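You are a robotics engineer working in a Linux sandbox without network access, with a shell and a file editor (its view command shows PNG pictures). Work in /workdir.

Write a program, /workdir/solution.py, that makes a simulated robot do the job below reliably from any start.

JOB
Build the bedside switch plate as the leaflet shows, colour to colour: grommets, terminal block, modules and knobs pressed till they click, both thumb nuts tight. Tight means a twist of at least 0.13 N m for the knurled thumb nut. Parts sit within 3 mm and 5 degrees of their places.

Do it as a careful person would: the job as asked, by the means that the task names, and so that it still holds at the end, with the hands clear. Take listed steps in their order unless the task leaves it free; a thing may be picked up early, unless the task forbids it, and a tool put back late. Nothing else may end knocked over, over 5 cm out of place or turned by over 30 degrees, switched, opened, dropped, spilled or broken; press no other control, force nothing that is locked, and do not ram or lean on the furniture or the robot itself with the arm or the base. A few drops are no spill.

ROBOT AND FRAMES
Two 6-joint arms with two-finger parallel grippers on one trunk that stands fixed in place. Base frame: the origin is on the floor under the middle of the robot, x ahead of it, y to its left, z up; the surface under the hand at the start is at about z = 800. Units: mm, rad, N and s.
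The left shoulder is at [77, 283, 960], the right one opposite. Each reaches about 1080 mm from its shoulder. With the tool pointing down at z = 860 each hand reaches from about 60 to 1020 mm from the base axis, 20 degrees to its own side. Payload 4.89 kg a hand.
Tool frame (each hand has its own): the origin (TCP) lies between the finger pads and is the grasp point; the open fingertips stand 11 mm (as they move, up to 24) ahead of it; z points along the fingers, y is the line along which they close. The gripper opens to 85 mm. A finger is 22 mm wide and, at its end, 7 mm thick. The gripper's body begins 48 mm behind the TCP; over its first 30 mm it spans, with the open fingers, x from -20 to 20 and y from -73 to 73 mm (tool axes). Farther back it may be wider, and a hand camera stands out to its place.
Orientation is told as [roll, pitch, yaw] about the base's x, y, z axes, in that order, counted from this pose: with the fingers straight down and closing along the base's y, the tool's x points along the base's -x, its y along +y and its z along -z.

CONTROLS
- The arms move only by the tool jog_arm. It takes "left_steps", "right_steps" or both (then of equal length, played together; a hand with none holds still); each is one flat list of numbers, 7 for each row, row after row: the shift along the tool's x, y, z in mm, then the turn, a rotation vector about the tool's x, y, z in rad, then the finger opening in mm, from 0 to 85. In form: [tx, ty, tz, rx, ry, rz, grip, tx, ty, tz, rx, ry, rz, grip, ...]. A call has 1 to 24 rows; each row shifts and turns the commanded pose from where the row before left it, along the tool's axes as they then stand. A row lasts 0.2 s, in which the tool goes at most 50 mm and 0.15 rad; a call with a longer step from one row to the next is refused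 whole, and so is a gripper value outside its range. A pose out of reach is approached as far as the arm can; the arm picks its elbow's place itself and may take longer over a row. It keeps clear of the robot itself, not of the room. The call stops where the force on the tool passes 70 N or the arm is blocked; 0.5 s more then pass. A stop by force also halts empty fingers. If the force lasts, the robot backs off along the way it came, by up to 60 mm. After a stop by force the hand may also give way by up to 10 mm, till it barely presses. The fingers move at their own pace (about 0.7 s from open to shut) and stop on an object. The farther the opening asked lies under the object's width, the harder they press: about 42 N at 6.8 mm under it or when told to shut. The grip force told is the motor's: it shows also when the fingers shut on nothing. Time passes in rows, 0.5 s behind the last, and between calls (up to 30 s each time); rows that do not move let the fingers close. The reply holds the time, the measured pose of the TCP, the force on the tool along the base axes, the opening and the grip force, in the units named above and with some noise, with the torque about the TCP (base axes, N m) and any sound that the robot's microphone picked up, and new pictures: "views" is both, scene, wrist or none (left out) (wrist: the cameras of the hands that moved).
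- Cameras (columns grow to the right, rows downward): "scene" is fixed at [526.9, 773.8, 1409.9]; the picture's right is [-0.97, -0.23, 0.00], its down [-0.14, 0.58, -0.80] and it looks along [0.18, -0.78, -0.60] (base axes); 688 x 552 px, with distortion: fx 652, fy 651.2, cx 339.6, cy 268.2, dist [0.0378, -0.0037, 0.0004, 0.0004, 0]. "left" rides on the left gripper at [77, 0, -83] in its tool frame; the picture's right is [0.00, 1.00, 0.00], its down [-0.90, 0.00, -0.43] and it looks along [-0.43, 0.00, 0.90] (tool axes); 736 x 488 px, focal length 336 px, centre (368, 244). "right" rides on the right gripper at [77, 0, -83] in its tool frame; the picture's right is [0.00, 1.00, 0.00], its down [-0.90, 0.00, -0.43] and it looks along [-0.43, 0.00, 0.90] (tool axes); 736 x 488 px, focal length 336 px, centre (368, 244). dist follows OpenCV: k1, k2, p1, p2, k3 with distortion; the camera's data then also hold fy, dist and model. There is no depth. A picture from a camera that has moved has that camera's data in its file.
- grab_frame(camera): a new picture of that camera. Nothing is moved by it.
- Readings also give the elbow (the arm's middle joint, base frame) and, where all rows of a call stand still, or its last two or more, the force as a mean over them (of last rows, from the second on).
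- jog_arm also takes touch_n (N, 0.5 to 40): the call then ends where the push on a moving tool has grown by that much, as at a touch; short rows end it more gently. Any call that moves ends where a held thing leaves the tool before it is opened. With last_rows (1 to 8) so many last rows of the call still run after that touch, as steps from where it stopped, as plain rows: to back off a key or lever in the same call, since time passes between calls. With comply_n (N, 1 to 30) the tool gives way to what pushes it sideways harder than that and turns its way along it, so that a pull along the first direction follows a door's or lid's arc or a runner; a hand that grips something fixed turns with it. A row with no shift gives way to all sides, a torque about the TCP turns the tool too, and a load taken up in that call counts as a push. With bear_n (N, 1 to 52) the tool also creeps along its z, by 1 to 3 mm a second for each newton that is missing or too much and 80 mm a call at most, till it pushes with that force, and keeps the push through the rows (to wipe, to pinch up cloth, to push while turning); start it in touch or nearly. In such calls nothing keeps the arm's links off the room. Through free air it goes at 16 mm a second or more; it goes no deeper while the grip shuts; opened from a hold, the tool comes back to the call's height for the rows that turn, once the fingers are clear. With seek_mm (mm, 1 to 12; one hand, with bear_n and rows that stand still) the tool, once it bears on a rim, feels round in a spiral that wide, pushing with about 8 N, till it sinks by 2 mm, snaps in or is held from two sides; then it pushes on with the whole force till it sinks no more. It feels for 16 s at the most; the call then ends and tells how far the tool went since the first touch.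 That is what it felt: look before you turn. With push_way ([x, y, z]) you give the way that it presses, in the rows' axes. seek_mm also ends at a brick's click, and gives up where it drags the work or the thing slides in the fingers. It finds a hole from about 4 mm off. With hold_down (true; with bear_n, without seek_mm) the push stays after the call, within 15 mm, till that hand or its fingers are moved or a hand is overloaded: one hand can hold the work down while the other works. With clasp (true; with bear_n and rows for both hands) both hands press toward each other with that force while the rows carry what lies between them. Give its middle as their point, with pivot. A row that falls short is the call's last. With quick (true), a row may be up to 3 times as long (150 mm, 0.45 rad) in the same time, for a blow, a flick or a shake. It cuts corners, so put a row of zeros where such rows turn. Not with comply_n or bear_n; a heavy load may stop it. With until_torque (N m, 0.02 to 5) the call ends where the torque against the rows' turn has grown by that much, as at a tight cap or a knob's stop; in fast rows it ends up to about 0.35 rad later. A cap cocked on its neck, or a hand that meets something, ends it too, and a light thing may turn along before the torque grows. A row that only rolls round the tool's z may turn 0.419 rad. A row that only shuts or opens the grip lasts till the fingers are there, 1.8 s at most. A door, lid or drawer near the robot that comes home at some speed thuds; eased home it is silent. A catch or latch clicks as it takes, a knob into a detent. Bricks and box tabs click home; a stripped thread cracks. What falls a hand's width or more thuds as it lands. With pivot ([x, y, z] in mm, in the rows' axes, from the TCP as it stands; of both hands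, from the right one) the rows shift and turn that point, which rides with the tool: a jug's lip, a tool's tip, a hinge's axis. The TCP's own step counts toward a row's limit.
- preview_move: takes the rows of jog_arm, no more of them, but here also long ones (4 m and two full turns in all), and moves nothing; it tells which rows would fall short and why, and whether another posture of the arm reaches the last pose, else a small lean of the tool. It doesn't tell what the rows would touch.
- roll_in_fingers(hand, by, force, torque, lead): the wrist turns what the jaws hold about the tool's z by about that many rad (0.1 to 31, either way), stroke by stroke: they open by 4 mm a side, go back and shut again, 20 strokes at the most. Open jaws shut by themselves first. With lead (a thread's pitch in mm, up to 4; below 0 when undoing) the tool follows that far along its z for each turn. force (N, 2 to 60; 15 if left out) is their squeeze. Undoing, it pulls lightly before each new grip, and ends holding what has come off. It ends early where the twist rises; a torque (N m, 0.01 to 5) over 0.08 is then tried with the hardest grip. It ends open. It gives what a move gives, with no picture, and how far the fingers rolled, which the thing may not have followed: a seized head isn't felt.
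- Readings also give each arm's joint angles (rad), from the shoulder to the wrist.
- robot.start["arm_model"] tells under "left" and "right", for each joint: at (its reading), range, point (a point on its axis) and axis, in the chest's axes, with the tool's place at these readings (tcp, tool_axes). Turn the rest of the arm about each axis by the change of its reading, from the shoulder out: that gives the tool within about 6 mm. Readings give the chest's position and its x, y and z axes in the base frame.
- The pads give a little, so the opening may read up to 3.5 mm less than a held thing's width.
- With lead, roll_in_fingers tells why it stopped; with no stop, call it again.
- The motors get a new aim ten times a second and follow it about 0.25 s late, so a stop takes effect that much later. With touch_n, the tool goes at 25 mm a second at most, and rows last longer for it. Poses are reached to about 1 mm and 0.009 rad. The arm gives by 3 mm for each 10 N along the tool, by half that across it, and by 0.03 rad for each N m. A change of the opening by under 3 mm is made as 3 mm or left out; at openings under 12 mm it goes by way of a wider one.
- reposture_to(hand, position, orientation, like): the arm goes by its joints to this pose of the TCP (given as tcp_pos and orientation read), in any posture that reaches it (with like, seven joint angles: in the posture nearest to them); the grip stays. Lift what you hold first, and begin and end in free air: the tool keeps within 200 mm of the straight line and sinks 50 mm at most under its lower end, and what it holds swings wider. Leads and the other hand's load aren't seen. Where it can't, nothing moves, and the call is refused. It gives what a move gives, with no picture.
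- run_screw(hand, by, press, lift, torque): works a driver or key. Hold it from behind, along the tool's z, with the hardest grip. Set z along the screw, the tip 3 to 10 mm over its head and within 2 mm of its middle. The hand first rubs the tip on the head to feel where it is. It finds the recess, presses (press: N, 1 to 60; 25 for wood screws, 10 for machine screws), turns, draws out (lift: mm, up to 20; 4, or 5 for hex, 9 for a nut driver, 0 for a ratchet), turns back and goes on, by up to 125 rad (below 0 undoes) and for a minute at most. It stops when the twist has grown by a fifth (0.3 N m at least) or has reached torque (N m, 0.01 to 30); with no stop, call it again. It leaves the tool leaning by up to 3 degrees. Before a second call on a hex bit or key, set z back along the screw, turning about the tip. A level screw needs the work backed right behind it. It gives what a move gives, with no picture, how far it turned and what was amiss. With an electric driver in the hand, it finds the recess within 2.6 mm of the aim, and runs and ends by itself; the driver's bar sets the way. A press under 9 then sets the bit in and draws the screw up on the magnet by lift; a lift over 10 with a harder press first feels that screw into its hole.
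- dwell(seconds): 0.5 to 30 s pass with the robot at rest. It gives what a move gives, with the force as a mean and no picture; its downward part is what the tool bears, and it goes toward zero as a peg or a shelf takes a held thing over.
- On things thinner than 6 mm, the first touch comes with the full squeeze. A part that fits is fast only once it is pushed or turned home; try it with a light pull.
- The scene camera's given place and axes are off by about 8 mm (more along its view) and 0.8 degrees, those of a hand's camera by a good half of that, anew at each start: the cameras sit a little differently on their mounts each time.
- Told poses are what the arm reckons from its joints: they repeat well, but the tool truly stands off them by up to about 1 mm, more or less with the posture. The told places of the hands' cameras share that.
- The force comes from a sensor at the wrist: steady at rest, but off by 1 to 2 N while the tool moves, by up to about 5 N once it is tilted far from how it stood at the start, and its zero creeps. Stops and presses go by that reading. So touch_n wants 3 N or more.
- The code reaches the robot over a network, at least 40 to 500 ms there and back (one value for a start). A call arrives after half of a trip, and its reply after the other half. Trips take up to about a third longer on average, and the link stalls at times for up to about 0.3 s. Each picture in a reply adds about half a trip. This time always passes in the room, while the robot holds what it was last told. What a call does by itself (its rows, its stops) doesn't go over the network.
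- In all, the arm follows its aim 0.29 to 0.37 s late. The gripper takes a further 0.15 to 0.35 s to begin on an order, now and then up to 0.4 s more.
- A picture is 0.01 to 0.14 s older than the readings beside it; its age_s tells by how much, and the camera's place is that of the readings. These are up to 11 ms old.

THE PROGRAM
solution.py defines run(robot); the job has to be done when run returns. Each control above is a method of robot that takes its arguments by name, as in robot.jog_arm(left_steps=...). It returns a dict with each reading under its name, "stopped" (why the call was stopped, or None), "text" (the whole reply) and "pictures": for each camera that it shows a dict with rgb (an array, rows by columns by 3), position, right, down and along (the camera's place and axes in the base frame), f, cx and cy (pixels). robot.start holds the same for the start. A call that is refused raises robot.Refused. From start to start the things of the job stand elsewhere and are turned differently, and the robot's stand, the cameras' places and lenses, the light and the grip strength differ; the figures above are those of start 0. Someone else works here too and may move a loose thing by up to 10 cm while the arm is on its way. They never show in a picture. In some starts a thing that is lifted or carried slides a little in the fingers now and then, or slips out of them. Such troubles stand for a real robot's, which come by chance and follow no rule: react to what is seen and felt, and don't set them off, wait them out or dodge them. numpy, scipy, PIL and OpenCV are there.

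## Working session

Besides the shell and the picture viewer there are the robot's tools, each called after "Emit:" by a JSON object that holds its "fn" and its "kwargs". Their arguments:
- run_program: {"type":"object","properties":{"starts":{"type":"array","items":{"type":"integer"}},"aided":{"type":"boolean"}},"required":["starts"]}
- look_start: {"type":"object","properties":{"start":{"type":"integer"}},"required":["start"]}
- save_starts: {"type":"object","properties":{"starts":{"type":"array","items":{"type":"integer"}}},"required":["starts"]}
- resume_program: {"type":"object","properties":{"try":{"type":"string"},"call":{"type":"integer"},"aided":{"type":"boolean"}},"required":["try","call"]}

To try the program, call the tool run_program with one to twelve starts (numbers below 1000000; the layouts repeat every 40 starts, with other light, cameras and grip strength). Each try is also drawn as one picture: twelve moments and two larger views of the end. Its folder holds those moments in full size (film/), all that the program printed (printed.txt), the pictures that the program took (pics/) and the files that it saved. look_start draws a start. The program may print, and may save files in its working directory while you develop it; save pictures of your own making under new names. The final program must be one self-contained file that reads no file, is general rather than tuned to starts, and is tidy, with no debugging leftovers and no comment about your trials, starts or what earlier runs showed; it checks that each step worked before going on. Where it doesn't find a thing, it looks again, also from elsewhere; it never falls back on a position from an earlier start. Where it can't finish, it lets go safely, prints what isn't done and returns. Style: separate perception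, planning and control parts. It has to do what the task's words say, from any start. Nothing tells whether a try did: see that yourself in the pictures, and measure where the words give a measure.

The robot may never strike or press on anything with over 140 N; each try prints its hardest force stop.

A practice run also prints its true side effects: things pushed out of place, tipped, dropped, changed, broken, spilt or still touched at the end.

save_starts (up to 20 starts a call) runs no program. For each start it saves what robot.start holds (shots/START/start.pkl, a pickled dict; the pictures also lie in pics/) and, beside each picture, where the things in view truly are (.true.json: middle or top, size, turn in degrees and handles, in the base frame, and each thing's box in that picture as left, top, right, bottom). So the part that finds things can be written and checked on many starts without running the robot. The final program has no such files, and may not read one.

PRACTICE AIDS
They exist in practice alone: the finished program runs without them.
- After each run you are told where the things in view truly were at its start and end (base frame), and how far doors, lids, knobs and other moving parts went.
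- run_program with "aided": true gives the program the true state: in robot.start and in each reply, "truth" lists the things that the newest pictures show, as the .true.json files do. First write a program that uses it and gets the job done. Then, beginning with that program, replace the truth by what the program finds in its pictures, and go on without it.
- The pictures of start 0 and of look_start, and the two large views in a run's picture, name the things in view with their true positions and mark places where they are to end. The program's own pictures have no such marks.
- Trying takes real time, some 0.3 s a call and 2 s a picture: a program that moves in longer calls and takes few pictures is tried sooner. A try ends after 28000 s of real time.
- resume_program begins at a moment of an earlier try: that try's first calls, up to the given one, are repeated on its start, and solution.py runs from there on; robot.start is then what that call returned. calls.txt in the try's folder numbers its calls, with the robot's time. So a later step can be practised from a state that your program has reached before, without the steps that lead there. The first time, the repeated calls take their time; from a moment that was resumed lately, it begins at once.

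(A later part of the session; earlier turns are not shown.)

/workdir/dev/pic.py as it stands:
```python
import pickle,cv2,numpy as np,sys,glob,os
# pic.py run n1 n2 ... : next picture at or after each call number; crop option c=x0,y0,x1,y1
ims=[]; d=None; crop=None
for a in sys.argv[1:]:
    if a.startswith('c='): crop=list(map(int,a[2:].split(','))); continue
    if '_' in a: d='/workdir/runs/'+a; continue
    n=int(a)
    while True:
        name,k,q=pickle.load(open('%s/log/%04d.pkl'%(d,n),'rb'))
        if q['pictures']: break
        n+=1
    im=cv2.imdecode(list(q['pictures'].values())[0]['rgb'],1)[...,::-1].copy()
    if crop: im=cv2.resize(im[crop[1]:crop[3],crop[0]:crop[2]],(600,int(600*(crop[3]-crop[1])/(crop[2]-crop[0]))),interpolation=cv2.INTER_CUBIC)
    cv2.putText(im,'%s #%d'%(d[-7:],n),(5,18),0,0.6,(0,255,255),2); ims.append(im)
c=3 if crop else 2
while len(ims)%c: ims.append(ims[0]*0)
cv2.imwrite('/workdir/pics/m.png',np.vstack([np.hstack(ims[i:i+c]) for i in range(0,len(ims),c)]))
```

Emit:
{"fn": "run_program", "kwargs": {"starts": [105,106,107,108,110,112,113,114,115,118,119]}}

```text
start 105: the program ran to its end; ended at 1579 s after 610 calls; force stops 0; side effects: none; picture: runs/031_start105/film.png
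truly, at the start (base frame, mm): grey grid frame middle [780.0, 215.0, 816.0], turned -90.0 degrees; brass faceplate middle [910.0, 166.0, 824.0], turned -80.0 degrees; rubber cable grommet middle [734.0, 123.0, 820.0], turned -8.0 degrees; rubber cable grommet middle [710.0, 195.0, 820.0], turned -90.0 degrees; earth terminal block middle [710.0, 255.0, 819.0], turned -90.0 degrees; rocker switch module middle [932.0, -337.0, 824.0], turned 25.0 degrees; red dimmer module middle [898.0, -31.0, 824.0], turned -116.0 degrees; blue dimmer module middle [898.0, -259.0, 824.0], turned -168.0 degrees; charger module middle [917.0, -129.0, 824.0], turned 106.0 degrees; knurled thumb nut middle [705.0, -102.0, 819.0], turned -134.0 degrees; red dimmer knob middle [627.0, -265.0, 808.0], turned -96.0 degrees; knurled thumb nut middle [739.0, -255.0, 819.0], turned 138.0 degrees; blue dimmer knob middle [680.0, -287.0, 820.0], turned -73.0 degrees; glue gun switch middle [800.0, -620.0, 949.0], turned to -8.0 degrees (shut -8.0, open 8.0); glue gun trigger middle [791.0, -605.0, 885.0], slid to -0.0 (shut 0.0, open 12.0); arbor press ram middle [1025.0, -330.0, 990.0], slid to -0.0 (shut 0.0, open 40.0)
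truly, at the end (base frame, mm): brass faceplate middle [801.0, -11.0, 870.0], turned -90.0 degrees; rocker switch module middle [800.0, 30.0, 867.0], turned 90.0 degrees; red dimmer module middle [800.0, 2.0, 873.0], turned -90.0 degrees; blue dimmer module middle [800.0, -26.0, 873.0], turned -90.0 degrees; charger module middle [800.0, -54.0, 867.0], turned 90.0 degrees; knurled thumb nut middle [801.0, 57.0, 889.0], turned 150.0 degrees; red dimmer knob middle [800.0, 2.0, 892.0], turned -16.0 degrees; knurled thumb nut middle [801.0, -79.0, 889.0], turned -169.0 degrees; blue dimmer knob middle [800.0, -26.0, 892.0], turned 14.0 degrees
truly, parts that move: glue gun switch turns from -8 (shut) to 8 (open) degrees: -8 at the start, -8 to -8 on the way, -8 at the end; glue gun trigger slides from 0 (shut) to 12 (open) mm: -0 at the start, -0 to -0 on the way, -0 at the end; arbor press ram slides from 0 (shut) to 40 (open) mm: -0 at the start, -0 to -0 on the way, -0 at the end; drill driver chuck turns from 0 (shut) to 360 (open) degrees: -0 at the start, -0 to -0 on the way, -0 at the end; drill driver battery release button slides from 0 (shut) to 4 (open) mm: -0 at the start, -0 to -0 on the way, -0 at the end; fluted dowel slides from 0 (shut) to 25 (open) mm: 0 at the start, 0 to 0 on the way, 0 at the end; laser level switch turns from -8 (shut) to 8 (open) degrees: -8 at the start, -8 to -8 on the way, -8 at the end
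The switch plate is built.
t 1578 calls 611

start 106: the program ran to its end; ended at 1613 s after 632 calls; force stops 0; side effects: none; picture: runs/031_start106/film.png
truly, at the start (base frame, mm): grey grid frame middle [780.0, 365.0, 816.0], turned -90.0 degrees; brass faceplate middle [875.0, 365.0, 824.0], turned -90.0 degrees; rubber cable grommet middle [704.0, 361.0, 820.0], turned 39.0 degrees; rubber cable grommet middle [704.0, 233.0, 820.0], turned 21.0 degrees; earth terminal block middle [710.0, 405.0, 819.0], turned -90.0 degrees; rocker switch module middle [832.0, -76.0, 824.0], turned -152.0 degrees; red dimmer module middle [900.0, 35.0, 824.0], turned -97.0 degrees; blue dimmer module middle [673.0, -15.0, 824.0], turned -5.0 degrees; charger module middle [893.0, 109.0, 824.0], turned -174.0 degrees; knurled thumb nut middle [705.0, 52.0, 819.0], turned 61.0 degrees; red dimmer knob middle [723.0, -90.0, 820.0], turned 125.0 degrees; knurled thumb nut middle [651.0, -116.0, 807.0], turned 127.0 degrees; blue dimmer knob middle [715.0, -50.0, 820.0], turned -82.0 degrees; glue gun switch middle [800.0, -470.0, 949.0], turned to -8.0 degrees (shut -8.0, open 8.0); glue gun trigger middle [791.0, -455.0, 885.0], slid to -0.0 (shut 0.0, open 12.0); glue gun middle [786.0, -446.0, 873.0], turned -150.0 degrees
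truly, at the end (base frame, mm): brass faceplate middle [801.0, 139.0, 870.0], turned -90.0 degrees; rocker switch module middle [800.0, 181.0, 867.0], turned 90.0 degrees; red dimmer module middle [800.0, 153.0, 873.0], turned -90.0 degrees; blue dimmer module middle [800.0, 125.0, 873.0], turned 91.0 degrees; charger module middle [800.0, 97.0, 867.0], turned -90.0 degrees; knurled thumb nut middle [801.0, 207.0, 889.0], turned -29.0 degrees; red dimmer knob middle [800.0, 153.0, 892.0], turned 62.0 degrees; knurled thumb nut middle [801.0, 71.0, 889.0], turned 26.0 degrees; blue dimmer knob middle [800.0, 125.0, 892.0], turned -148.0 degrees; socket tester middle [750.0, -643.0, 940.0], turned 180.0 degrees
truly, parts that move: glue gun switch turns from -8 (shut) to 8 (open) degrees: -8 at the start, -8 to -8 on the way, -8 at the end; glue gun trigger slides from 0 (shut) to 12 (open) mm: -0 at the start, -0 to -0 on the way, -0 at the end; drill driver chuck turns from 0 (shut) to 360 (open) degrees: -0 at the start, -0 to -0 on the way, -0 at the end; drill driver battery release button slides from 0 (shut) to 4 (open) mm: -0 at the start, -0 to -0 on the way, -0 at the end; arbor press ram slides from 0 (shut) to 40 (open) mm: -0 at the start, -0 to -0 on the way, -0 at the end; fluted dowel slides from 0 (shut) to 25 (open) mm: 0 at the start, 0 to 0 on the way, 0 at the end; drill driver trigger slides from 0 (shut) to 8 (open) mm: -0 at the start, -0 to -0 on the way, -0 at the end; drill driver direction switch slides from 0 (shut) to 8 (open) mm: 0 at the start, 0 to 0 on the way, 0 at the end
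The switch plate is built.
t 1613 calls 633

start 107: the program ran to its end; ended at 1280 s after 549 calls; force stops 0; side effects: none; picture: runs/031_start107/film.png
truly, at the start (base frame, mm): grey grid frame middle [780.0, 215.0, 816.0], turned -90.0 degrees; brass faceplate middle [875.0, 215.0, 824.0], turned -90.0 degrees; rubber cable grommet middle [715.0, 208.0, 820.0], turned 110.0 degrees; rubber cable grommet middle [704.0, 107.0, 820.0], turned 20.0 degrees; earth terminal block middle [710.0, 255.0, 819.0], turned -90.0 degrees; rocker switch module middle [801.0, -251.0, 824.0], turned -127.0 degrees; red dimmer module middle [829.0, -157.0, 824.0], turned 118.0 degrees; blue dimmer module middle [840.0, -336.0, 824.0], turned -47.0 degrees; charger module middle [919.0, -40.0, 824.0], turned -160.0 degrees; knurled thumb nut middle [674.0, -147.0, 819.0], turned 46.0 degrees; red dimmer knob middle [722.0, -352.0, 820.0], turned 64.0 degrees; knurled thumb nut middle [686.0, -259.0, 819.0], turned -36.0 degrees; blue dimmer knob middle [742.0, -287.0, 820.0], turned -179.0 degrees; mounted steel back box middle [800.0, -10.0, 851.0], turned -90.0 degrees; switch kit board middle [810.0, -10.0, 810.0], turned -90.0 degrees; drill driver chuck middle [887.0, 410.0, 1007.0], turned to -0.0 degrees (shut 0.0, open 360.0)
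truly, at the end (base frame, mm): brass faceplate middle [800.0, -10.0, 870.0], turned -90.0 degrees; rocker switch module middle [799.0, 33.0, 867.0], turned -89.0 degrees; red dimmer module middle [799.0, 5.0, 873.0], turned 91.0 degrees; blue dimmer module middle [799.0, -23.0, 873.0], turned -89.0 degrees; charger module middle [800.0, -51.0, 867.0], turned -89.0 degrees; knurled thumb nut middle [799.0, 58.0, 889.0], turned -27.0 degrees; red dimmer knob middle [799.0, 5.0, 892.0], turned -19.0 degrees; knurled thumb nut middle [799.0, -78.0, 889.0], turned -140.0 degrees; blue dimmer knob middle [799.0, -23.0, 892.0], turned 104.0 degrees
truly, parts that move: drill driver chuck turns from 0 (shut) to 360 (open) degrees: -0 at the start, -0 to -0 on the way, -0 at the end; drill driver trigger slides from 0 (shut) to 8 (open) mm: -0 at the start, -0 to -0 on the way, -0 at the end; drill driver direction switch slides from 0 (shut) to 8 (open) mm: 0 at the start, 0 to 0 on the way, 0 at the end; drill driver battery release button slides from 0 (shut) to 4 (open) mm: -0 at the start, -0 to -0 on the way, -0 at the end; arbor press ram slides from 0 (shut) to 40 (open) mm: -0 at the start, -0 to -0 on the way, -0 at the end; fluted dowel slides from 0 (shut) to 25 (open) mm: 0 at the start, 0 to 0 on the way, 0 at the end; glue gun trigger slides from 0 (shut) to 12 (open) mm: -0 at the start, -0 to -0 on the way, -0 at the end; laser level switch turns from -8 (shut) to 8 (open) degrees: -8 at the start, -8 to -8 on the way, -8 at the end
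The switch plate is built.
t 1279 calls 550 8:the part is no longer where it was

start 108: the program ran to its end; ended at 786 s after 366 calls; force stops 0; side effects: none; picture: runs/031_start108/film.png
truly, at the start (base frame, mm): grey grid frame middle [671.0, 261.0, 816.0], turned 81.0 degrees; brass faceplate middle [789.0, 253.0, 824.0], turned 85.0 degrees; rubber cable grommet middle [601.0, 299.0, 820.0], turned -92.0 degrees; rubber cable grommet middle [610.0, 245.0, 820.0], turned -90.0 degrees; earth terminal block middle [611.0, 150.0, 819.0], turned 45.0 degrees; rocker switch module middle [737.0, -306.0, 824.0], turned 174.0 degrees; red dimmer module middle [825.0, -139.0, 824.0], turned 17.0 degrees; blue dimmer module middle [831.0, -286.0, 824.0], turned -98.0 degrees; charger module middle [716.0, -97.0, 824.0], turned 115.0 degrees; knurled thumb nut middle [740.0, -239.0, 819.0], turned 160.0 degrees; red dimmer knob middle [618.0, -313.0, 820.0], turned 69.0 degrees; knurled thumb nut middle [666.0, -162.0, 819.0], turned -22.0 degrees; blue dimmer knob middle [695.0, -269.0, 820.0], turned 173.0 degrees; mounted steel back box middle [700.0, 40.0, 851.0], turned -90.0 degrees; arbor press ram middle [925.0, -280.0, 990.0], slid to -0.0 (shut 0.0, open 40.0); switch kit board middle [710.0, 40.0, 810.0], turned -90.0 degrees
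truly, at the end (base frame, mm): grey grid frame middle [662.0, 330.0, 816.0], turned -10.0 degrees; brass faceplate middle [788.0, 259.0, 824.0], turned 83.0 degrees; rubber cable grommet middle [700.0, -1.0, 841.0], turned -46.0 degrees; rubber cable grommet middle [700.0, 79.0, 841.0], turned -31.0 degrees; earth terminal block middle [700.0, 39.0, 841.0], turned 90.0 degrees; rocker switch module middle [737.0, -306.0, 824.0], turned 174.0 degrees; blue dimmer module middle [831.0, -286.0, 824.0], turned -98.0 degrees; charger module middle [716.0, -97.0, 824.0], turned 115.0 degrees; knurled thumb nut middle [740.0, -239.0, 819.0], turned 160.0 degrees; red dimmer knob middle [618.0, -313.0, 820.0], turned 69.0 degrees; knurled thumb nut middle [666.0, -162.0, 819.0], turned -22.0 degrees; blue dimmer knob middle [695.0, -269.0, 820.0], turned 173.0 degrees; glue gun switch middle [700.0, -570.0, 949.0], turned to -8.0 degrees (shut -8.0, open 8.0); glue gun trigger middle [691.0, -555.0, 885.0], slid to -0.0 (shut 0.0, open 12.0); socket tester middle [650.0, -743.0, 940.0], turned 180.0 degrees; glue gun middle [686.0, -546.0, 873.0], turned -150.0 degrees
truly, parts that move: arbor press ram slides from 0 (shut) to 40 (open) mm: -0 at the start, -0 to -0 on the way, -0 at the end; glue gun switch turns from -8 (shut) to 8 (open) degrees: -8 at the start, -8 to -8 on the way, -8 at the end; glue gun trigger slides from 0 (shut) to 12 (open) mm: -0 at the start, -0 to -0 on the way, -0 at the end; drill driver battery release button slides from 0 (shut) to 4 (open) mm: -0 at the start, -0 to -0 on the way, -0 at the end; drill driver trigger slides from 0 (shut) to 8 (open) mm: -0 at the start, -0 to -0 on the way, -0 at the end; arbor press lever turns from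 0 (shut) to 100 (open) degrees: -0 at the start, -0 to -0 on the way, -0 at the end; fluted dowel slides from 0 (shut) to 25 (open) mm: 0 at the start, 0 to 0 on the way, 0 at the end
Not done: grid frame, rocker switch, red dimmer, blue dimmer, charger, faceplate, thumb nut, thumb nut, red knob, blue knob
t 786 calls 367 3:the part slipped from the fingers

start 110: the program ran to its end; ended at 1392 s after 614 calls; force stops 0; side effects: none; picture: runs/031_start110/film.png
truly, at the start (base frame, mm): grey grid frame middle [730.0, 315.0, 816.0], turned -90.0 degrees; brass faceplate middle [825.0, 315.0, 824.0], turned -90.0 degrees; rubber cable grommet middle [684.0, 227.0, 820.0], turned -6.0 degrees; rubber cable grommet middle [660.0, 295.0, 820.0], turned -90.0 degrees; earth terminal block middle [660.0, 355.0, 819.0], turned -90.0 degrees; rocker switch module middle [782.0, -97.0, 824.0], turned -146.0 degrees; red dimmer module middle [839.0, 120.0, 824.0], turned -73.0 degrees; blue dimmer module middle [832.0, -118.0, 824.0], turned -20.0 degrees; charger module middle [729.0, -54.0, 824.0], turned -103.0 degrees; knurled thumb nut middle [875.0, -242.0, 819.0], turned 20.0 degrees; red dimmer knob middle [583.0, -113.0, 808.0], turned -3.0 degrees; knurled thumb nut middle [690.0, -154.0, 819.0], turned -108.0 degrees; blue dimmer knob middle [738.0, -293.0, 808.0], turned 56.0 degrees; mounted steel back box middle [750.0, 90.0, 851.0], turned -90.0 degrees; switch kit board middle [760.0, 90.0, 810.0], turned -90.0 degrees; drill driver chuck middle [837.0, 510.0, 1007.0], turned to -0.0 degrees (shut 0.0, open 360.0)
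truly, at the end (base frame, mm): brass faceplate middle [750.0, 89.0, 870.0], turned -90.0 degrees; rocker switch module middle [750.0, 131.0, 867.0], turned -90.0 degrees; red dimmer module middle [750.0, 103.0, 873.0], turned -90.0 degrees; blue dimmer module middle [750.0, 75.0, 873.0], turned -90.0 degrees; charger module middle [750.0, 47.0, 867.0], turned -89.0 degrees; knurled thumb nut middle [750.0, 22.0, 889.0], turned -85.0 degrees; red dimmer knob middle [750.0, 103.0, 892.0], turned 56.0 degrees; knurled thumb nut middle [750.0, 158.0, 889.0], turned -174.0 degrees; blue dimmer knob middle [750.0, 75.0, 892.0], turned 74.0 degrees; glue gun switch middle [750.0, -520.0, 949.0], turned to -8.0 degrees (shut -8.0, open 8.0); socket tester middle [700.0, -693.0, 940.0], turned -180.0 degrees; glue gun trigger middle [741.0, -504.0, 885.0], slid to -0.0 (shut 0.0, open 12.0)
truly, parts that move: drill driver chuck turns from 0 (shut) to 360 (open) degrees: -0 at the start, -0 to -0 on the way, -0 at the end; glue gun switch turns from -8 (shut) to 8 (open) degrees: -8 at the start, -8 to -8 on the way, -8 at the end; glue gun trigger slides from 0 (shut) to 12 (open) mm: -0 at the start, -0 to -0 on the way, -0 at the end; drill driver battery release button slides from 0 (shut) to 4 (open) mm: -0 at the start, -0 to -0 on the way, -0 at the end; drill driver trigger slides from 0 (shut) to 8 (open) mm: -0 at the start, -0 to -0 on the way, -0 at the end; arbor press ram slides from 0 (shut) to 40 (open) mm: -0 at the start, -0 to -0 on the way, -0 at the end; fluted dowel slides from 0 (shut) to 25 (open) mm: 0 at the start, 0 to 0 on the way, 0 at the end; laser level switch turns from -8 (shut) to 8 (open) degrees: -8 at the start, -8 to -8 on the way,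 -8 at the end
The switch plate is built.
t 1392 calls 615

start 112: the program ran to its end; ended at 1374 s after 590 calls; force stops 0; side effects: none; picture: runs/031_start112/film.png
truly, at the start (base frame, mm): grey grid frame middle [780.0, 315.0, 816.0], turned -90.0 degrees; brass faceplate middle [875.0, 315.0, 824.0], turned -90.0 degrees; rubber cable grommet middle [703.0, 261.0, 820.0], turned 112.0 degrees; rubber cable grommet middle [712.0, 92.0, 820.0], turned 18.0 degrees; earth terminal block middle [727.0, 350.0, 819.0], turned 85.0 degrees; rocker switch module middle [892.0, -138.0, 824.0], turned 145.0 degrees; red dimmer module middle [890.0, 72.0, 824.0], turned 96.0 degrees; blue dimmer module middle [931.0, -254.0, 824.0], turned 131.0 degrees; charger module middle [914.0, 16.0, 824.0], turned -78.0 degrees; knurled thumb nut middle [742.0, -57.0, 819.0], turned 136.0 degrees; red dimmer knob middle [626.0, -154.0, 808.0], turned -96.0 degrees; knurled thumb nut middle [681.0, -114.0, 819.0], turned -79.0 degrees; blue dimmer knob middle [736.0, -225.0, 820.0], turned 144.0 degrees; drill driver chuck middle [887.0, 510.0, 1007.0], turned to -0.0 degrees (shut 0.0, open 360.0); drill driver trigger middle [982.0, 510.0, 959.0], slid to -0.0 (shut 0.0, open 8.0); drill driver middle [995.0, 510.0, 944.0], turned 90.0 degrees
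truly, at the end (base frame, mm): brass faceplate middle [799.0, 90.0, 870.0], turned -90.0 degrees; rocker switch module middle [800.0, 132.0, 867.0], turned 91.0 degrees; red dimmer module middle [800.0, 104.0, 873.0], turned 91.0 degrees; blue dimmer module middle [800.0, 76.0, 873.0], turned 90.0 degrees; charger module middle [800.0, 48.0, 867.0], turned -89.0 degrees; knurled thumb nut middle [799.0, 158.0, 889.0], turned 51.0 degrees; red dimmer knob middle [800.0, 104.0, 892.0], turned -140.0 degrees; knurled thumb nut middle [799.0, 22.0, 889.0], turned -163.0 degrees; blue dimmer knob middle [800.0, 76.0, 892.0], turned -133.0 degrees
truly, parts that move: drill driver chuck turns from 0 (shut) to 360 (open) degrees: -0 at the start, -0 to -0 on the way, -0 at the end; drill driver trigger slides from 0 (shut) to 8 (open) mm: -0 at the start, -0 to -0 on the way, -0 at the end; drill driver direction switch slides from 0 (shut) to 8 (open) mm: 0 at the start, 0 to 0 on the way, 0 at the end; drill driver battery release button slides from 0 (shut) to 4 (open) mm: -0 at the start, -0 to -0 on the way, -0 at the end; arbor press ram slides from 0 (shut) to 40 (open) mm: -0 at the start, -0 to -0 on the way, -0 at the end; fluted dowel slides from 0 (shut) to 25 (open) mm: 0 at the start, 0 to 0 on the way, 0 at the end; glue gun switch turns from -8 (shut) to 8 (open) degrees: -8 at the start, -8 to -8 on the way, -8 at the end; glue gun trigger slides from 0 (shut) to 12 (open) mm: -0 at the start, -0 to -0 on the way, -0 at the end
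The switch plate is built.
t 1374 calls 591 8:the part slipped from the fingers

start 113: the program ran to its end; ended at 1267 s after 589 calls; force stops 0; side effects: none; picture: runs/031_start113/film.png
truly, at the start (base frame, mm): grey grid frame middle [730.0, 315.0, 816.0], turned -90.0 degrees; brass faceplate middle [825.0, 315.0, 824.0], turned -90.0 degrees; rubber cable grommet middle [664.0, 146.0, 820.0], turned -177.0 degrees; rubber cable grommet middle [660.0, 295.0, 820.0], turned -90.0 degrees; earth terminal block middle [660.0, 355.0, 819.0], turned -90.0 degrees; rocker switch module middle [874.0, -124.0, 824.0], turned -135.0 degrees; red dimmer module middle [841.0, 93.0, 824.0], turned 122.0 degrees; blue dimmer module middle [852.0, -222.0, 824.0], turned 128.0 degrees; charger module middle [878.0, -22.0, 824.0], turned -76.0 degrees; knurled thumb nut middle [755.0, -147.0, 819.0], turned -129.0 degrees; red dimmer knob middle [600.0, -182.0, 808.0], turned -91.0 degrees; knurled thumb nut middle [645.0, -210.0, 819.0], turned -136.0 degrees; blue dimmer knob middle [690.0, -255.0, 820.0], turned -138.0 degrees; drill driver chuck middle [837.0, 510.0, 1007.0], turned to -0.0 degrees (shut 0.0, open 360.0); mounted steel back box middle [750.0, 90.0, 851.0], turned -90.0 degrees; switch kit board middle [760.0, 90.0, 810.0], turned -90.0 degrees
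truly, at the end (base frame, mm): brass faceplate middle [751.0, 91.0, 870.0], turned -90.0 degrees; rocker switch module middle [751.0, 134.0, 867.0], turned -90.0 degrees; red dimmer module middle [750.0, 106.0, 873.0], turned 90.0 degrees; blue dimmer module middle [750.0, 78.0, 873.0], turned 91.0 degrees; charger module middle [750.0, 50.0, 867.0], turned -89.0 degrees; knurled thumb nut middle [750.0, 159.0, 889.0], turned 156.0 degrees; red dimmer knob middle [750.0, 106.0, 892.0], turned -15.0 degrees; knurled thumb nut middle [750.0, 23.0, 889.0], turned 166.0 degrees; blue dimmer knob middle [750.0, 78.0, 892.0], turned 135.0 degrees; glue gun trigger middle [741.0, -504.0, 885.0], slid to -0.0 (shut 0.0, open 12.0)
truly, parts that move: drill driver chuck turns from 0 (shut) to 360 (open) degrees: -0 at the start, -0 to -0 on the way, -0 at the end; glue gun switch turns from -8 (shut) to 8 (open) degrees: -8 at the start, -8 to -8 on the way, -8 at the end; drill driver trigger slides from 0 (shut) to 8 (open) mm: -0 at the start, -0 to -0 on the way, -0 at the end; drill driver battery release button slides from 0 (shut) to 4 (open) mm: -0 at the start, -0 to -0 on the way, -0 at the end; arbor press ram slides from 0 (shut) to 40 (open) mm: -0 at the start, -0 to -0 on the way, -0 at the end; fluted dowel slides from 0 (shut) to 25 (open) mm: 0 at the start, 0 to 0 on the way, 0 at the end; glue gun trigger slides from 0 (shut) to 12 (open) mm: -0 at the start, -0 to -0 on the way, -0 at the end; laser level switch turns from -8 (shut) to 8 (open) degrees: -8 at the start, -8 to -8 on the way, -8 at the end
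The switch plate is built.
t 1266 calls 590 3:the part slipped from the fingers

start 114: the program ran to its end; ended at 1599 s after 604 calls; force stops 0; side effects: none; picture: runs/031_start114/film.png
truly, at the start (base frame, mm): grey grid frame middle [780.0, 215.0, 816.0], turned -90.0 degrees; brass faceplate middle [875.0, 215.0, 824.0], turned -90.0 degrees; rubber cable grommet middle [714.0, 33.0, 820.0], turned 179.0 degrees; rubber cable grommet middle [713.0, 102.0, 820.0], turned -135.0 degrees; earth terminal block middle [710.0, 255.0, 819.0], turned -90.0 degrees; rocker switch module middle [907.0, -258.0, 824.0], turned 0.0 degrees; red dimmer module middle [898.0, 0.0, 824.0], turned -58.0 degrees; blue dimmer module middle [931.0, -338.0, 824.0], turned -4.0 degrees; charger module middle [891.0, -69.0, 824.0], turned -45.0 degrees; knurled thumb nut middle [698.0, -83.0, 819.0], turned 169.0 degrees; red dimmer knob middle [697.0, -190.0, 820.0], turned -100.0 degrees; knurled thumb nut middle [637.0, -250.0, 807.0], turned -176.0 degrees; blue dimmer knob middle [732.0, -363.0, 820.0], turned -11.0 degrees; drill driver chuck middle [887.0, 410.0, 1007.0], turned to -0.0 degrees (shut 0.0, open 360.0); glue gun switch middle [800.0, -620.0, 949.0], turned to -8.0 degrees (shut -8.0, open 8.0); glue gun trigger middle [791.0, -605.0, 885.0], slid to -0.0 (shut 0.0, open 12.0)
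truly, at the end (base frame, mm): brass faceplate middle [802.0, -11.0, 870.0], turned -90.0 degrees; rocker switch module middle [802.0, 32.0, 867.0], turned 90.0 degrees; red dimmer module middle [802.0, 4.0, 873.0], turned -90.0 degrees; blue dimmer module middle [802.0, -24.0, 873.0], turned -90.0 degrees; charger module middle [802.0, -52.0, 867.0], turned -90.0 degrees; knurled thumb nut middle [801.0, 57.0, 889.0], turned 92.0 degrees; red dimmer knob middle [802.0, 4.0, 892.0], turned 165.0 degrees; knurled thumb nut middle [801.0, -79.0, 889.0], turned 118.0 degrees; blue dimmer knob middle [802.0, -24.0, 892.0], turned 76.0 degrees
truly, parts that move: drill driver chuck turns from 0 (shut) to 360 (open) degrees: -0 at the start, -0 to -0 on the way, -0 at the end; glue gun switch turns from -8 (shut) to 8 (open) degrees: -8 at the start, -8 to -8 on the way, -8 at the end; glue gun trigger slides from 0 (shut) to 12 (open) mm: -0 at the start, -0 to -0 on the way, -0 at the end; drill driver trigger slides from 0 (shut) to 8 (open) mm: -0 at the start, -0 to -0 on the way, -0 at the end; drill driver direction switch slides from 0 (shut) to 8 (open) mm: 0 at the start, 0 to 0 on the way, 0 at the end; drill driver battery release button slides from 0 (shut) to 4 (open) mm: -0 at the start, -0 to -0 on the way, -0 at the end; arbor press ram slides from 0 (shut) to 40 (open) mm: -0 at the start, -0 to -0 on the way, -0 at the end; fluted dowel slides from 0 (shut) to 25 (open) mm: 0 at the start, 0 to 0 on the way, 0 at the end
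The switch plate is built.
t 1598 calls 605 2:the part is no longer where it was; 8:the part slipped from the fingers

start 115: the program ran to its end; ended at 1257 s after 561 calls; force stops 0; side effects: none; picture: runs/031_start115/film.png
truly, at the start (base frame, mm): grey grid frame middle [780.0, 265.0, 816.0], turned -90.0 degrees; brass faceplate middle [875.0, 265.0, 824.0], turned -90.0 degrees; rubber cable grommet middle [727.0, 250.0, 820.0], turned -76.0 degrees; rubber cable grommet middle [725.0, 324.0, 820.0], turned 64.0 degrees; earth terminal block middle [701.0, 119.0, 819.0], turned -51.0 degrees; rocker switch module middle [928.0, -173.0, 824.0], turned -117.0 degrees; red dimmer module middle [777.0, -114.0, 824.0], turned 46.0 degrees; blue dimmer module middle [901.0, -306.0, 824.0], turned 130.0 degrees; charger module middle [911.0, 62.0, 824.0], turned -43.0 degrees; knurled thumb nut middle [853.0, -283.0, 819.0], turned 172.0 degrees; red dimmer knob middle [738.0, -293.0, 820.0], turned -130.0 degrees; knurled thumb nut middle [782.0, -301.0, 819.0], turned 149.0 degrees; blue dimmer knob middle [626.0, -169.0, 808.0], turned -59.0 degrees; mounted steel back box middle [800.0, 40.0, 851.0], turned -90.0 degrees; switch kit board middle [810.0, 40.0, 810.0], turned -90.0 degrees; glue gun switch middle [800.0, -570.0, 949.0], turned to -8.0 degrees (shut -8.0, open 8.0)
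truly, at the end (base frame, mm): brass faceplate middle [799.0, 40.0, 870.0], turned -90.0 degrees; rocker switch module middle [799.0, 82.0, 867.0], turned -90.0 degrees; red dimmer module middle [799.0, 54.0, 873.0], turned 90.0 degrees; blue dimmer module middle [799.0, 26.0, 873.0], turned 90.0 degrees; charger module middle [799.0, -2.0, 867.0], turned -89.0 degrees; knurled thumb nut middle [800.0, 107.0, 889.0], turned -108.0 degrees; red dimmer knob middle [799.0, 54.0, 892.0], turned 137.0 degrees; knurled thumb nut middle [800.0, -29.0, 889.0], turned 41.0 degrees; blue dimmer knob middle [799.0, 26.0, 892.0], turned 16.0 degrees
truly, parts that move: glue gun switch turns from -8 (shut) to 8 (open) degrees: -8 at the start, -8 to -8 on the way, -8 at the end; drill driver battery release button slides from 0 (shut) to 4 (open) mm: -0 at the start, -0 to -0 on the way, -0 at the end; arbor press ram slides from 0 (shut) to 40 (open) mm: -0 at the start, -0 to -0 on the way, -0 at the end; fluted dowel slides from 0 (shut) to 25 (open) mm: 0 at the start, 0 to 0 on the way, 0 at the end; glue gun trigger slides from 0 (shut) to 12 (open) mm: -0 at the start, -0 to -0 on the way, -0 at the end; laser level switch turns from -8 (shut) to 8 (open) degrees: -8 at the start, -8 to -8 on the way, -8 at the end
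The switch plate is built.
t 1257 calls 562

start 118: the program ran to its end; ended at 1593 s after 617 calls; force stops 0; side effects: none; picture: runs/031_start118/film.png
truly, at the start (base frame, mm): grey grid frame middle [830.0, 265.0, 816.0], turned -90.0 degrees; brass faceplate middle [934.0, 253.0, 824.0], turned -63.0 degrees; rubber cable grommet middle [760.0, 195.0, 820.0], turned -90.0 degrees; rubber cable grommet middle [757.0, 262.0, 820.0], turned 146.0 degrees; earth terminal block middle [757.0, 28.0, 819.0], turned -99.0 degrees; rocker switch module middle [872.0, -224.0, 824.0], turned 35.0 degrees; red dimmer module middle [840.0, -125.0, 834.0], turned -90.0 degrees; blue dimmer module middle [979.0, -246.0, 824.0], turned -54.0 degrees; charger module middle [973.0, 19.0, 824.0], turned 34.0 degrees; knurled thumb nut middle [955.0, -294.0, 819.0], turned 116.0 degrees; red dimmer knob middle [797.0, -180.0, 820.0], turned 159.0 degrees; knurled thumb nut middle [766.0, -295.0, 819.0], turned 112.0 degrees; blue dimmer knob middle [749.0, -246.0, 820.0], turned 118.0 degrees; mounted steel back box middle [850.0, 40.0, 851.0], turned -90.0 degrees; switch kit board middle [860.0, 40.0, 810.0], turned -90.0 degrees; glue gun switch middle [850.0, -570.0, 949.0], turned to -8.0 degrees (shut -8.0, open 8.0)
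truly, at the end (base frame, mm): brass faceplate middle [849.0, 39.0, 870.0], turned -90.0 degrees; rocker switch module middle [849.0, 82.0, 867.0], turned 90.0 degrees; red dimmer module middle [849.0, 54.0, 873.0], turned -90.0 degrees; blue dimmer module middle [849.0, 26.0, 873.0], turned -90.0 degrees; charger module middle [849.0, -2.0, 867.0], turned 90.0 degrees; knurled thumb nut middle [849.0, -29.0, 889.0], turned -178.0 degrees; red dimmer knob middle [849.0, 54.0, 892.0], turned -14.0 degrees; knurled thumb nut middle [849.0, 107.0, 889.0], turned 22.0 degrees; blue dimmer knob middle [849.0, 26.0, 892.0], turned 31.0 degrees
truly, parts that move: glue gun switch turns from -8 (shut) to 8 (open) degrees: -8 at the start, -8 to -8 on the way, -8 at the end; drill driver chuck turns from 0 (shut) to 360 (open) degrees: -0 at the start, -0 to -0 on the way, -0 at the end; drill driver battery release button slides from 0 (shut) to 4 (open) mm: -0 at the start, -0 to -0 on the way, -0 at the end; arbor press ram slides from 0 (shut) to 40 (open) mm: -0 at the start, -0 to -0 on the way, -0 at the end; fluted dowel slides from 0 (shut) to 25 (open) mm: 0 at the start, 0 to 0 on the way, 0 at the end; glue gun trigger slides from 0 (shut) to 12 (open) mm: -0 at the start, -0 to -0 on the way, -0 at the end; laser level switch turns from -8 (shut) to 8 (open) degrees: -8 at the start, -8 to -8 on the way, -8 at the end
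The switch plate is built.
t 1592 calls 618

start 119: the program ran to its end; ended at 1403 s after 593 calls; force stops 0; side effects: none; picture: runs/031_start119/film.png
truly, at the start (base frame, mm): grey grid frame middle [780.0, 365.0, 816.0], turned -90.0 degrees; brass faceplate middle [875.0, 365.0, 824.0], turned -90.0 degrees; rubber cable grommet middle [704.0, 140.0, 820.0], turned 33.0 degrees; rubber cable grommet middle [726.0, 305.0, 820.0], turned -118.0 degrees; earth terminal block middle [705.0, 191.0, 819.0], turned 116.0 degrees; rocker switch module middle [912.0, -104.0, 824.0], turned 175.0 degrees; red dimmer module middle [902.0, 48.0, 824.0], turned 127.0 degrees; blue dimmer module middle [857.0, -168.0, 824.0], turned 121.0 degrees; charger module middle [782.0, -10.0, 824.0], turned -156.0 degrees; knurled thumb nut middle [681.0, 19.0, 819.0], turned -143.0 degrees; red dimmer knob middle [651.0, -101.0, 808.0], turned -155.0 degrees; knurled thumb nut middle [679.0, -141.0, 819.0], turned -36.0 degrees; blue dimmer knob middle [721.0, -112.0, 820.0], turned -43.0 degrees; drill driver chuck middle [887.0, 560.0, 1007.0], turned to -0.0 degrees (shut 0.0, open 360.0); glue gun trigger middle [791.0, -454.0, 885.0], slid to -0.0 (shut 0.0, open 12.0)
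truly, at the end (base frame, mm): brass faceplate middle [801.0, 141.0, 870.0], turned -90.0 degrees; rocker switch module middle [800.0, 184.0, 867.0], turned 90.0 degrees; red dimmer module middle [800.0, 156.0, 873.0], turned 90.0 degrees; blue dimmer module middle [800.0, 128.0, 873.0], turned 90.0 degrees; charger module middle [800.0, 100.0, 867.0], turned 90.0 degrees; knurled thumb nut middle [801.0, 209.0, 889.0], turned 144.0 degrees; red dimmer knob middle [800.0, 156.0, 892.0], turned 119.0 degrees; knurled thumb nut middle [801.0, 73.0, 889.0], turned -105.0 degrees; blue dimmer knob middle [800.0, 128.0, 892.0], turned -105.0 degrees
truly, parts that move: drill driver chuck turns from 0 (shut) to 360 (open) degrees: -0 at the start, -0 to -0 on the way, -0 at the end; glue gun trigger slides from 0 (shut) to 12 (open) mm: -0 at the start, -0 to -0 on the way, -0 at the end; drill driver trigger slides from 0 (shut) to 8 (open) mm: -0 at the start, -0 to -0 on the way, -0 at the end; drill driver battery release button slides from 0 (shut) to 4 (open) mm: -0 at the start, -0 to -0 on the way, -0 at the end; arbor press ram slides from 0 (shut) to 40 (open) mm: -0 at the start, -0 to -0 on the way, -0 at the end; fluted dowel slides from 0 (shut) to 25 (open) mm: 0 at the start, 0 to 0 on the way, 0 at the end; laser level switch turns from -8 (shut) to 8 (open) degrees: -8 at the start, -8 to -8 on the way, -8 at the end
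The switch plate is built.
t 1403 calls 594
```

```bash
cd /workdir; cat dev/show.sh; grep -n "TROUBLE" runs/031_start108/out.txt; awk '/TROUBLE/{f=1} f' runs/031_start108/out.txt | grep -v " \. " | cut -c1-170 | head -70
```

```text
# show.sh run from to [all]
f=$(ls -d /workdir/runs/$1*|head -1)/out.txt
awk -v a=$2 -v b=$3 '{n=substr($2,2)+0; if(n>=a&&n<=b)print}' $f | { if [ "$4" = all ]; then cat; else grep -v -E ' \. [LR] [0-9]+  \[[^]]*\] w [0-9.]+ *$|locate =>|inspect =>|LOCATE|LINE_UP|ENTER|LET_GO|update => |PICK_UP|PUT_DOWN|INSERT'; fi; } | sed -E 's/  +/ /g; s/the force on the tool changed by as much as was asked/TOUCH/; s/stopped after row/row/' | cut -c1-190
239: 325.5 #154   TROUBLE in insert : the part slipped from the fingers
 325.5 #154   TROUBLE in insert : the part slipped from the fingers
 325.5 #154   RECOVER
 325.5 #154     LET_GO 50.00
 329.1 #157   LOCATE grid frame [ 0.  0. 25.] 0.80
 346.0 #164     update => None (12.6s)
 346.0 #164     plan => None (0.5s)
 346.0 #164     INSPECT grid frame     [688. 180. 835.] sc 0.93 e 0.72 f 0.70 tilt 117
 365.1 #168       update => None (1.4s)
 365.1 #168           grid frame     [687. 180. 835.] sc 0.90 e 0.70 f 0.74 tilt 117
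 365.1 #168     inspect => grid frame     [687. 180. 835.] sc 0.90 e 0.70 f 0.74 tilt 117 
 365.1 #168   locate => grid frame     [687. 180. 835.] sc 0.90 e 0.70 f 0.74 tilt 117 
 365.1 #168   plan => None (0.5s)
 365.1 #168   SLIDE grid frame     [687. 180. 835.] sc 0.90 e 0.70 f 0.74 tilt 117
 381.7 #174     LET_GO 0
 384.2 #176   LOCATE grid frame [ 0.  0. 25.] 0.80
 384.2 #176     plan => None (0.4s)
 384.2 #176     INSPECT grid frame     [659. 208. 835.] sc 0.90 e 0.70 f 0.74 tilt 117
 390.5 #180       update => None (1.8s)
 390.5 #180           grid frame     [680. 184. 828.] sc 1.15 e 0.86 f 0.84 tilt 171
 398.3 #184       update => None (1.6s)
 398.3 #184           grid frame     [680. 184. 828.] sc 1.15 e 0.86 f 0.85 tilt 171
 398.3 #184     inspect => grid frame     [680. 184. 828.] sc 1.15 e 0.86 f 0.85 tilt 171 
 398.3 #184   locate => grid frame     [680. 184. 828.] sc 1.15 e 0.86 f 0.85 tilt 171 
 398.3 #184   plan => None (1.9s)
 398.3 #184   SLIDE grid frame     [680. 184. 828.] sc 1.15 e 0.86 f 0.85 tilt 171
 414.4 #190     LET_GO 0
 416.8 #192   LOCATE grid frame [ 0.  0. 25.] 0.80
 416.8 #192     plan => None (0.9s)
 416.8 #192     INSPECT grid frame     [652. 212. 828.] sc 1.15 e 0.86 f 0.85 tilt 171
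 423.7 #196       update => None (1.9s)
 423.7 #196           grid frame     [675. 190. 820.] sc 1.14 e 0.88 f 0.79 tilt 174
 431.7 #200       update => None (2.1s)
 431.7 #200           grid frame     [675. 190. 820.] sc 1.11 e 0.85 f 0.78 tilt 174
 431.7 #200     inspect => grid frame     [675. 190. 820.] sc 1.11 e 0.85 f 0.78 tilt 174 
 431.7 #200   locate => grid frame     [675. 190. 820.] sc 1.11 e 0.85 f 0.78 tilt 174 
 431.7 #200   plan => None (1.1s)
 431.7 #200   SLIDE grid frame     [675. 190. 820.] sc 1.11 e 0.85 f 0.78 tilt 174
 448.9 #207     LET_GO 0
 451.6 #209   LOCATE grid frame [ 0.  0. 25.] 0.80
 451.6 #209     plan => None (0.8s)
 451.6 #209     INSPECT grid frame     [646. 218. 820.] sc 1.11 e 0.85 f 0.78 tilt 174
 458.3 #213       update => None (1.8s)
 458.3 #213           grid frame     [653. 212. 816.] sc 1.19 e 0.92 f 0.71 tilt 180
 458.3 #213     inspect => grid frame     [653. 212. 816.] sc 1.19 e 0.92 f 0.71 tilt 180 
 458.3 #213   locate => grid frame     [653. 212. 816.] sc 1.19 e 0.92 f 0.71 tilt 180 
 458.3 #213   plan => None (1.2s)
 458.3 #213   SLIDE grid frame     [653. 212. 816.] sc 1.19 e 0.92 f 0.71 tilt 180
 476.5 #220     LET_GO 0
 479.1 #222   LOCATE grid frame [ 0.  0. 25.] 0.80
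 479.1 #222     plan => None (1.2s)
 479.1 #222     INSPECT grid frame     [647. 227. 816.] sc 1.19 e 0.92 f 0.71 tilt 180
 486.1 #226       update => None (1.6s)
 486.1 #226           grid frame     [645. 231. 816.] sc 1.12 e 0.91 f 0.60 tilt 180
 486.1 #226     inspect => grid frame     [645. 231. 816.] sc 1.12 e 0.91 f 0.60 tilt 180 
 486.1 #226   locate => grid frame     [645. 231. 816.] sc 1.12 e 0.91 f 0.60 tilt 180 
 486.1 #226   plan => None (1.1s)
 486.1 #226   SLIDE grid frame     [645. 231. 816.] sc 1.12 e 0.91 f 0.60 tilt 180
 504.0 #233     LET_GO 0
 506.7 #235   LOCATE grid frame [ 0.  0. 25.] 0.80
 506.7 #235     plan => None (1.0s)
 506.7 #235     INSPECT grid frame     [648. 238. 816.] sc 1.12 e 0.91 f 0.60 tilt 180
 513.6 #239       update => None (1.7s)
 513.6 #239           grid frame     [649. 240. 816.] sc 1.15 e 0.91 f 0.65 tilt 180
 513.6 #239     inspect => grid frame     [649. 240. 816.] sc 1.15 e 0.91 f 0.65 tilt 180 
 513.6 #239   locate => grid frame     [649. 240. 816.] sc 1.15 e 0.91 f 0.65 tilt 180 
 513.6 #239   plan => None (1.0s)
 513.6 #239   SLIDE grid frame     [649. 240. 816.] sc 1.15 e 0.91 f 0.65 tilt 180
 531.5 #246     LET_GO 0
 534.1 #248   LOCATE grid frame [ 0.  0. 25.] 0.80
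 534.1 #248     plan => None (1.0s)
```

View /workdir/runs/031_start108/film.png

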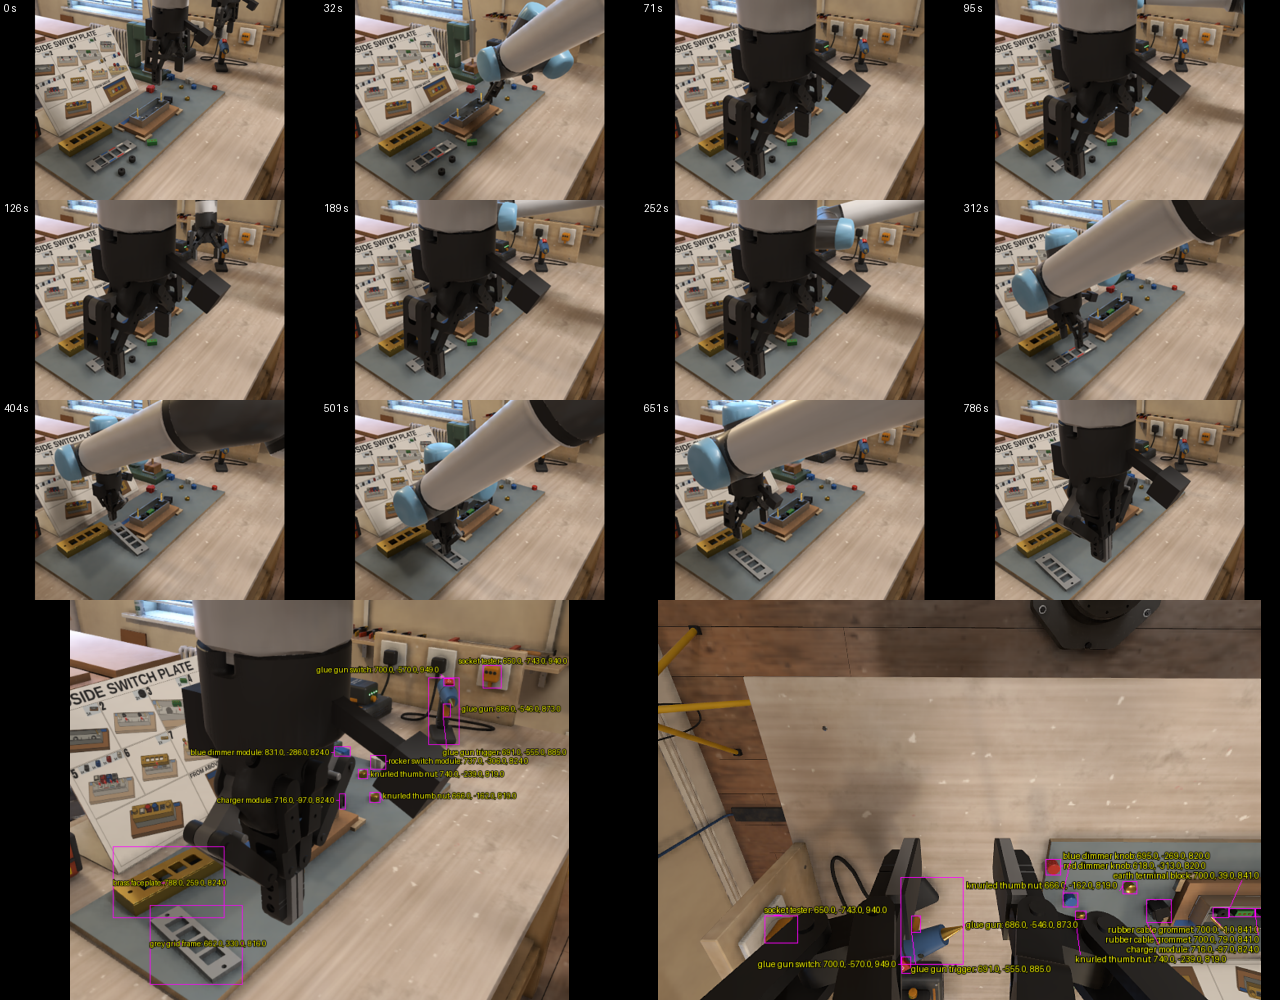

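```bash
cd /workdir; bash dev/show.sh 031_start108 138 157 all; python3 dev/pic.py 031_start108 159 161 163 166 168 213; for s in 112 113 114; do echo == $s; grep -B8 "TROUBLE.*slipped" runs/031_start$s/out.txt | cut -c1-170; done
```

```text
 286.8 #138 . R 1 [699.5, 38.9, 868.8] w 34.0 
 288.3 #139 . R 3 [699.2, 38.8, 927.4] w 34.0 
 288.3 #139 insert => True 
 288.3 #139 fit_part => True 
 288.3 #139 STEP terminal block True
 288.3 #139 FIT_PART grid frame [ 0. 0. 25.]
 288.3 #139 LOCATE grid frame [ 0. 0. 25.] 0.80
 288.3 #139 plan => Carry(left grid frame lean 0 w 46/62 -> [700. 40. 858.] lean 0 final grip [ 0. -0. 24.7]) (0.5s)
 293.0 #140 . R 16 [380.2, -480.3, 1131.1] w 34.0 
 293.0 #140 INSPECT grid frame [671. 262. 816.] sc 1.31 e 0.83 f 0.67 tilt 0
 296.1 #141 . L 10 [655.4, 269.6, 946.0] w 85.1 
 300.5 #143 . L 15 [679.8, 276.7, 946.6] w 85.1 
 300.5 #144 update => None (2.1s)
 300.5 #144 grid frame [672. 261. 816.] sc 1.42 e 0.88 f 0.79 tilt 0
 300.5 #144 inspect => grid frame [672. 261. 816.] sc 1.42 e 0.88 f 0.79 tilt 0 
 300.5 #144 locate => grid frame [672. 261. 816.] sc 1.42 e 0.88 f 0.79 tilt 0 
 300.5 #144 plan => Carry(left grid frame lean 0 w 46/62 -> [700. 40. 858.] lean 0 final grip [ 0. 0. 24.7]) (0.3s)
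 300.5 #144 PICK_UP Carry(left grid frame lean 0 w 46/62 -> [700. 40. 858.] lean 0 final grip [ 0. 0. 24.7])
 309.0 #145 . L 24 [674.0, 265.0, 898.2] w 62.5 
 311.7 #146 . L 9 [671.0, 260.3, 880.7] w 62.5 
 312.8 #147 . L 1 [671.2, 260.5, 871.3] w 62.5 
 312.8 #148 track => (P[671.7 260.7 812.4] r[ 0.1 -0.1 171.2], 0.86) (0.0s)
 315.5 #149 . L 7 {'touch_n': 6} [671.5, 260.9, 837.5] w 62.5 
 316.8 #150 . L 1 {'touch_n': 6} [671.5, 260.8, 835.7] w 62.5 
 318.9 #151 . L 1 [671.4, 260.7, 835.7] w 45.9 
 320.4 #152 . L 3 {'touch_n': 12} [671.5, 260.7, 843.7] w 45.9 
 320.4 #152 INSERT Carry(left grid frame lean 0 w 46/62 -> [700. 40. 858.] lean 0 final grip [ 0. -0. 24.2])
 321.7 #153 . L 2 [671.2, 260.6, 887.7] w 45.9 
 325.5 #154 . L 24 [687.5, 132.8, 928.4] w 38.5 | stopped in row 15 (left hand): the held thing left the tool; the commanded pose is now the measured one
 325.5 #154 TROUBLE in insert : the part slipped from the fingers
 325.5 #154 RECOVER
 325.5 #154 LET_GO 50.00
 327.0 #155 . L 1 [687.6, 132.7, 928.5] w 50.3 
 328.1 #156 . L 1 [687.5, 132.7, 935.8] w 50.3 
 329.1 #157 . L 1 [687.0, 132.9, 953.2] w 50.3 
 329.1 #157 LOCATE grid frame [ 0. 0. 25.] 0.80
== 112
 796.0 #404     . L 19  [875.2, 287.1, 874.2] w 72.0   
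 796.0 #405     track => (P[874.2 315.8 813. ] r[-0.  -0.1  0.7], 0.85) (0.0s)
 798.6 #406     . L 7 {'touch_n': 6} [874.4, 288.0, 840.1] w 72.0   
 799.6 #407     . L 1 {'touch_n': 6} [874.7, 288.0, 839.1] w 72.0   
 801.8 #408     . L 1  [874.7, 288.0, 839.4] w 55.9   
 803.2 #409     . L 3 {'touch_n': 12} [874.6, 287.9, 846.9] w 55.9   
 803.2 #409   INSERT Carry(left faceplate lean 0 w 56/72 -> [799.  91. 859.] lean 0 final grip [  0.  -27.7  26.9])
 804.5 #410     . L 2  [874.8, 287.9, 891.5] w 45.5   | stopped in row 2 (left hand): the held thing left the tool; the commanded pose is now the measured one
 804.5 #410   TROUBLE in insert : the part slipped from the fingers
== 113
 271.1 #146     track => (P[730.1 314.5 812. ] r[-0.  -0.1  0.3], 0.74) (0.0s)
 273.3 #147     . L 7 {'touch_n': 6} [730.4, 315.0, 837.9] w 62.3   
 274.2 #148     . L 1 {'touch_n': 6} [730.3, 314.9, 835.9] w 62.3   
 276.2 #149     . L 1  [730.3, 314.9, 835.9] w 45.9   
 277.5 #150     . L 3 {'touch_n': 12} [730.3, 315.1, 843.7] w 45.9   
 277.5 #150   INSERT Carry(left grid frame lean 0 w 46/62 -> [751.  89. 858.] lean 0 final grip [ 0.   0.2 24.4])
 278.6 #151     . L 2  [730.3, 314.8, 887.7] w 45.9   
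 280.1 #152     . L 11  [739.6, 212.1, 929.8] w 36.3   | stopped in row 6 (left hand): the held thing left the tool; the commanded pose is now the measured one
 280.1 #152   TROUBLE in insert : the part slipped from the fingers
== 114
 928.7 #414     track => (P[874.6 214.8 812.9] r[   0.2    0.4 -179.7], 0.82) (0.0s)
 932.0 #415     . L 7 {'touch_n': 6} [874.4, 164.9, 839.9] w 72.0   
 933.3 #416     . L 1 {'touch_n': 6} [874.4, 165.0, 839.0] w 72.0   
 934.6 #417     . L 1 {'touch_n': 6} [875.2, 164.9, 839.1] w 72.0   
 937.2 #418     . L 1  [875.1, 165.0, 838.9] w 56.0   
 939.0 #419     . L 3 {'touch_n': 12} [875.1, 164.7, 846.8] w 56.0   
 939.0 #419   INSERT Carry(left faceplate lean 0 w 56/72 -> [800. -11. 859.] lean 0 final grip [ 0.  49.9 26.3])
 940.7 #420     . L 2  [874.5, 164.8, 891.2] w 47.9   | stopped in row 2 (left hand): the held thing left the tool; the commanded pose is now the measured one
 940.7 #420   TROUBLE in insert : the part slipped from the fingers
```

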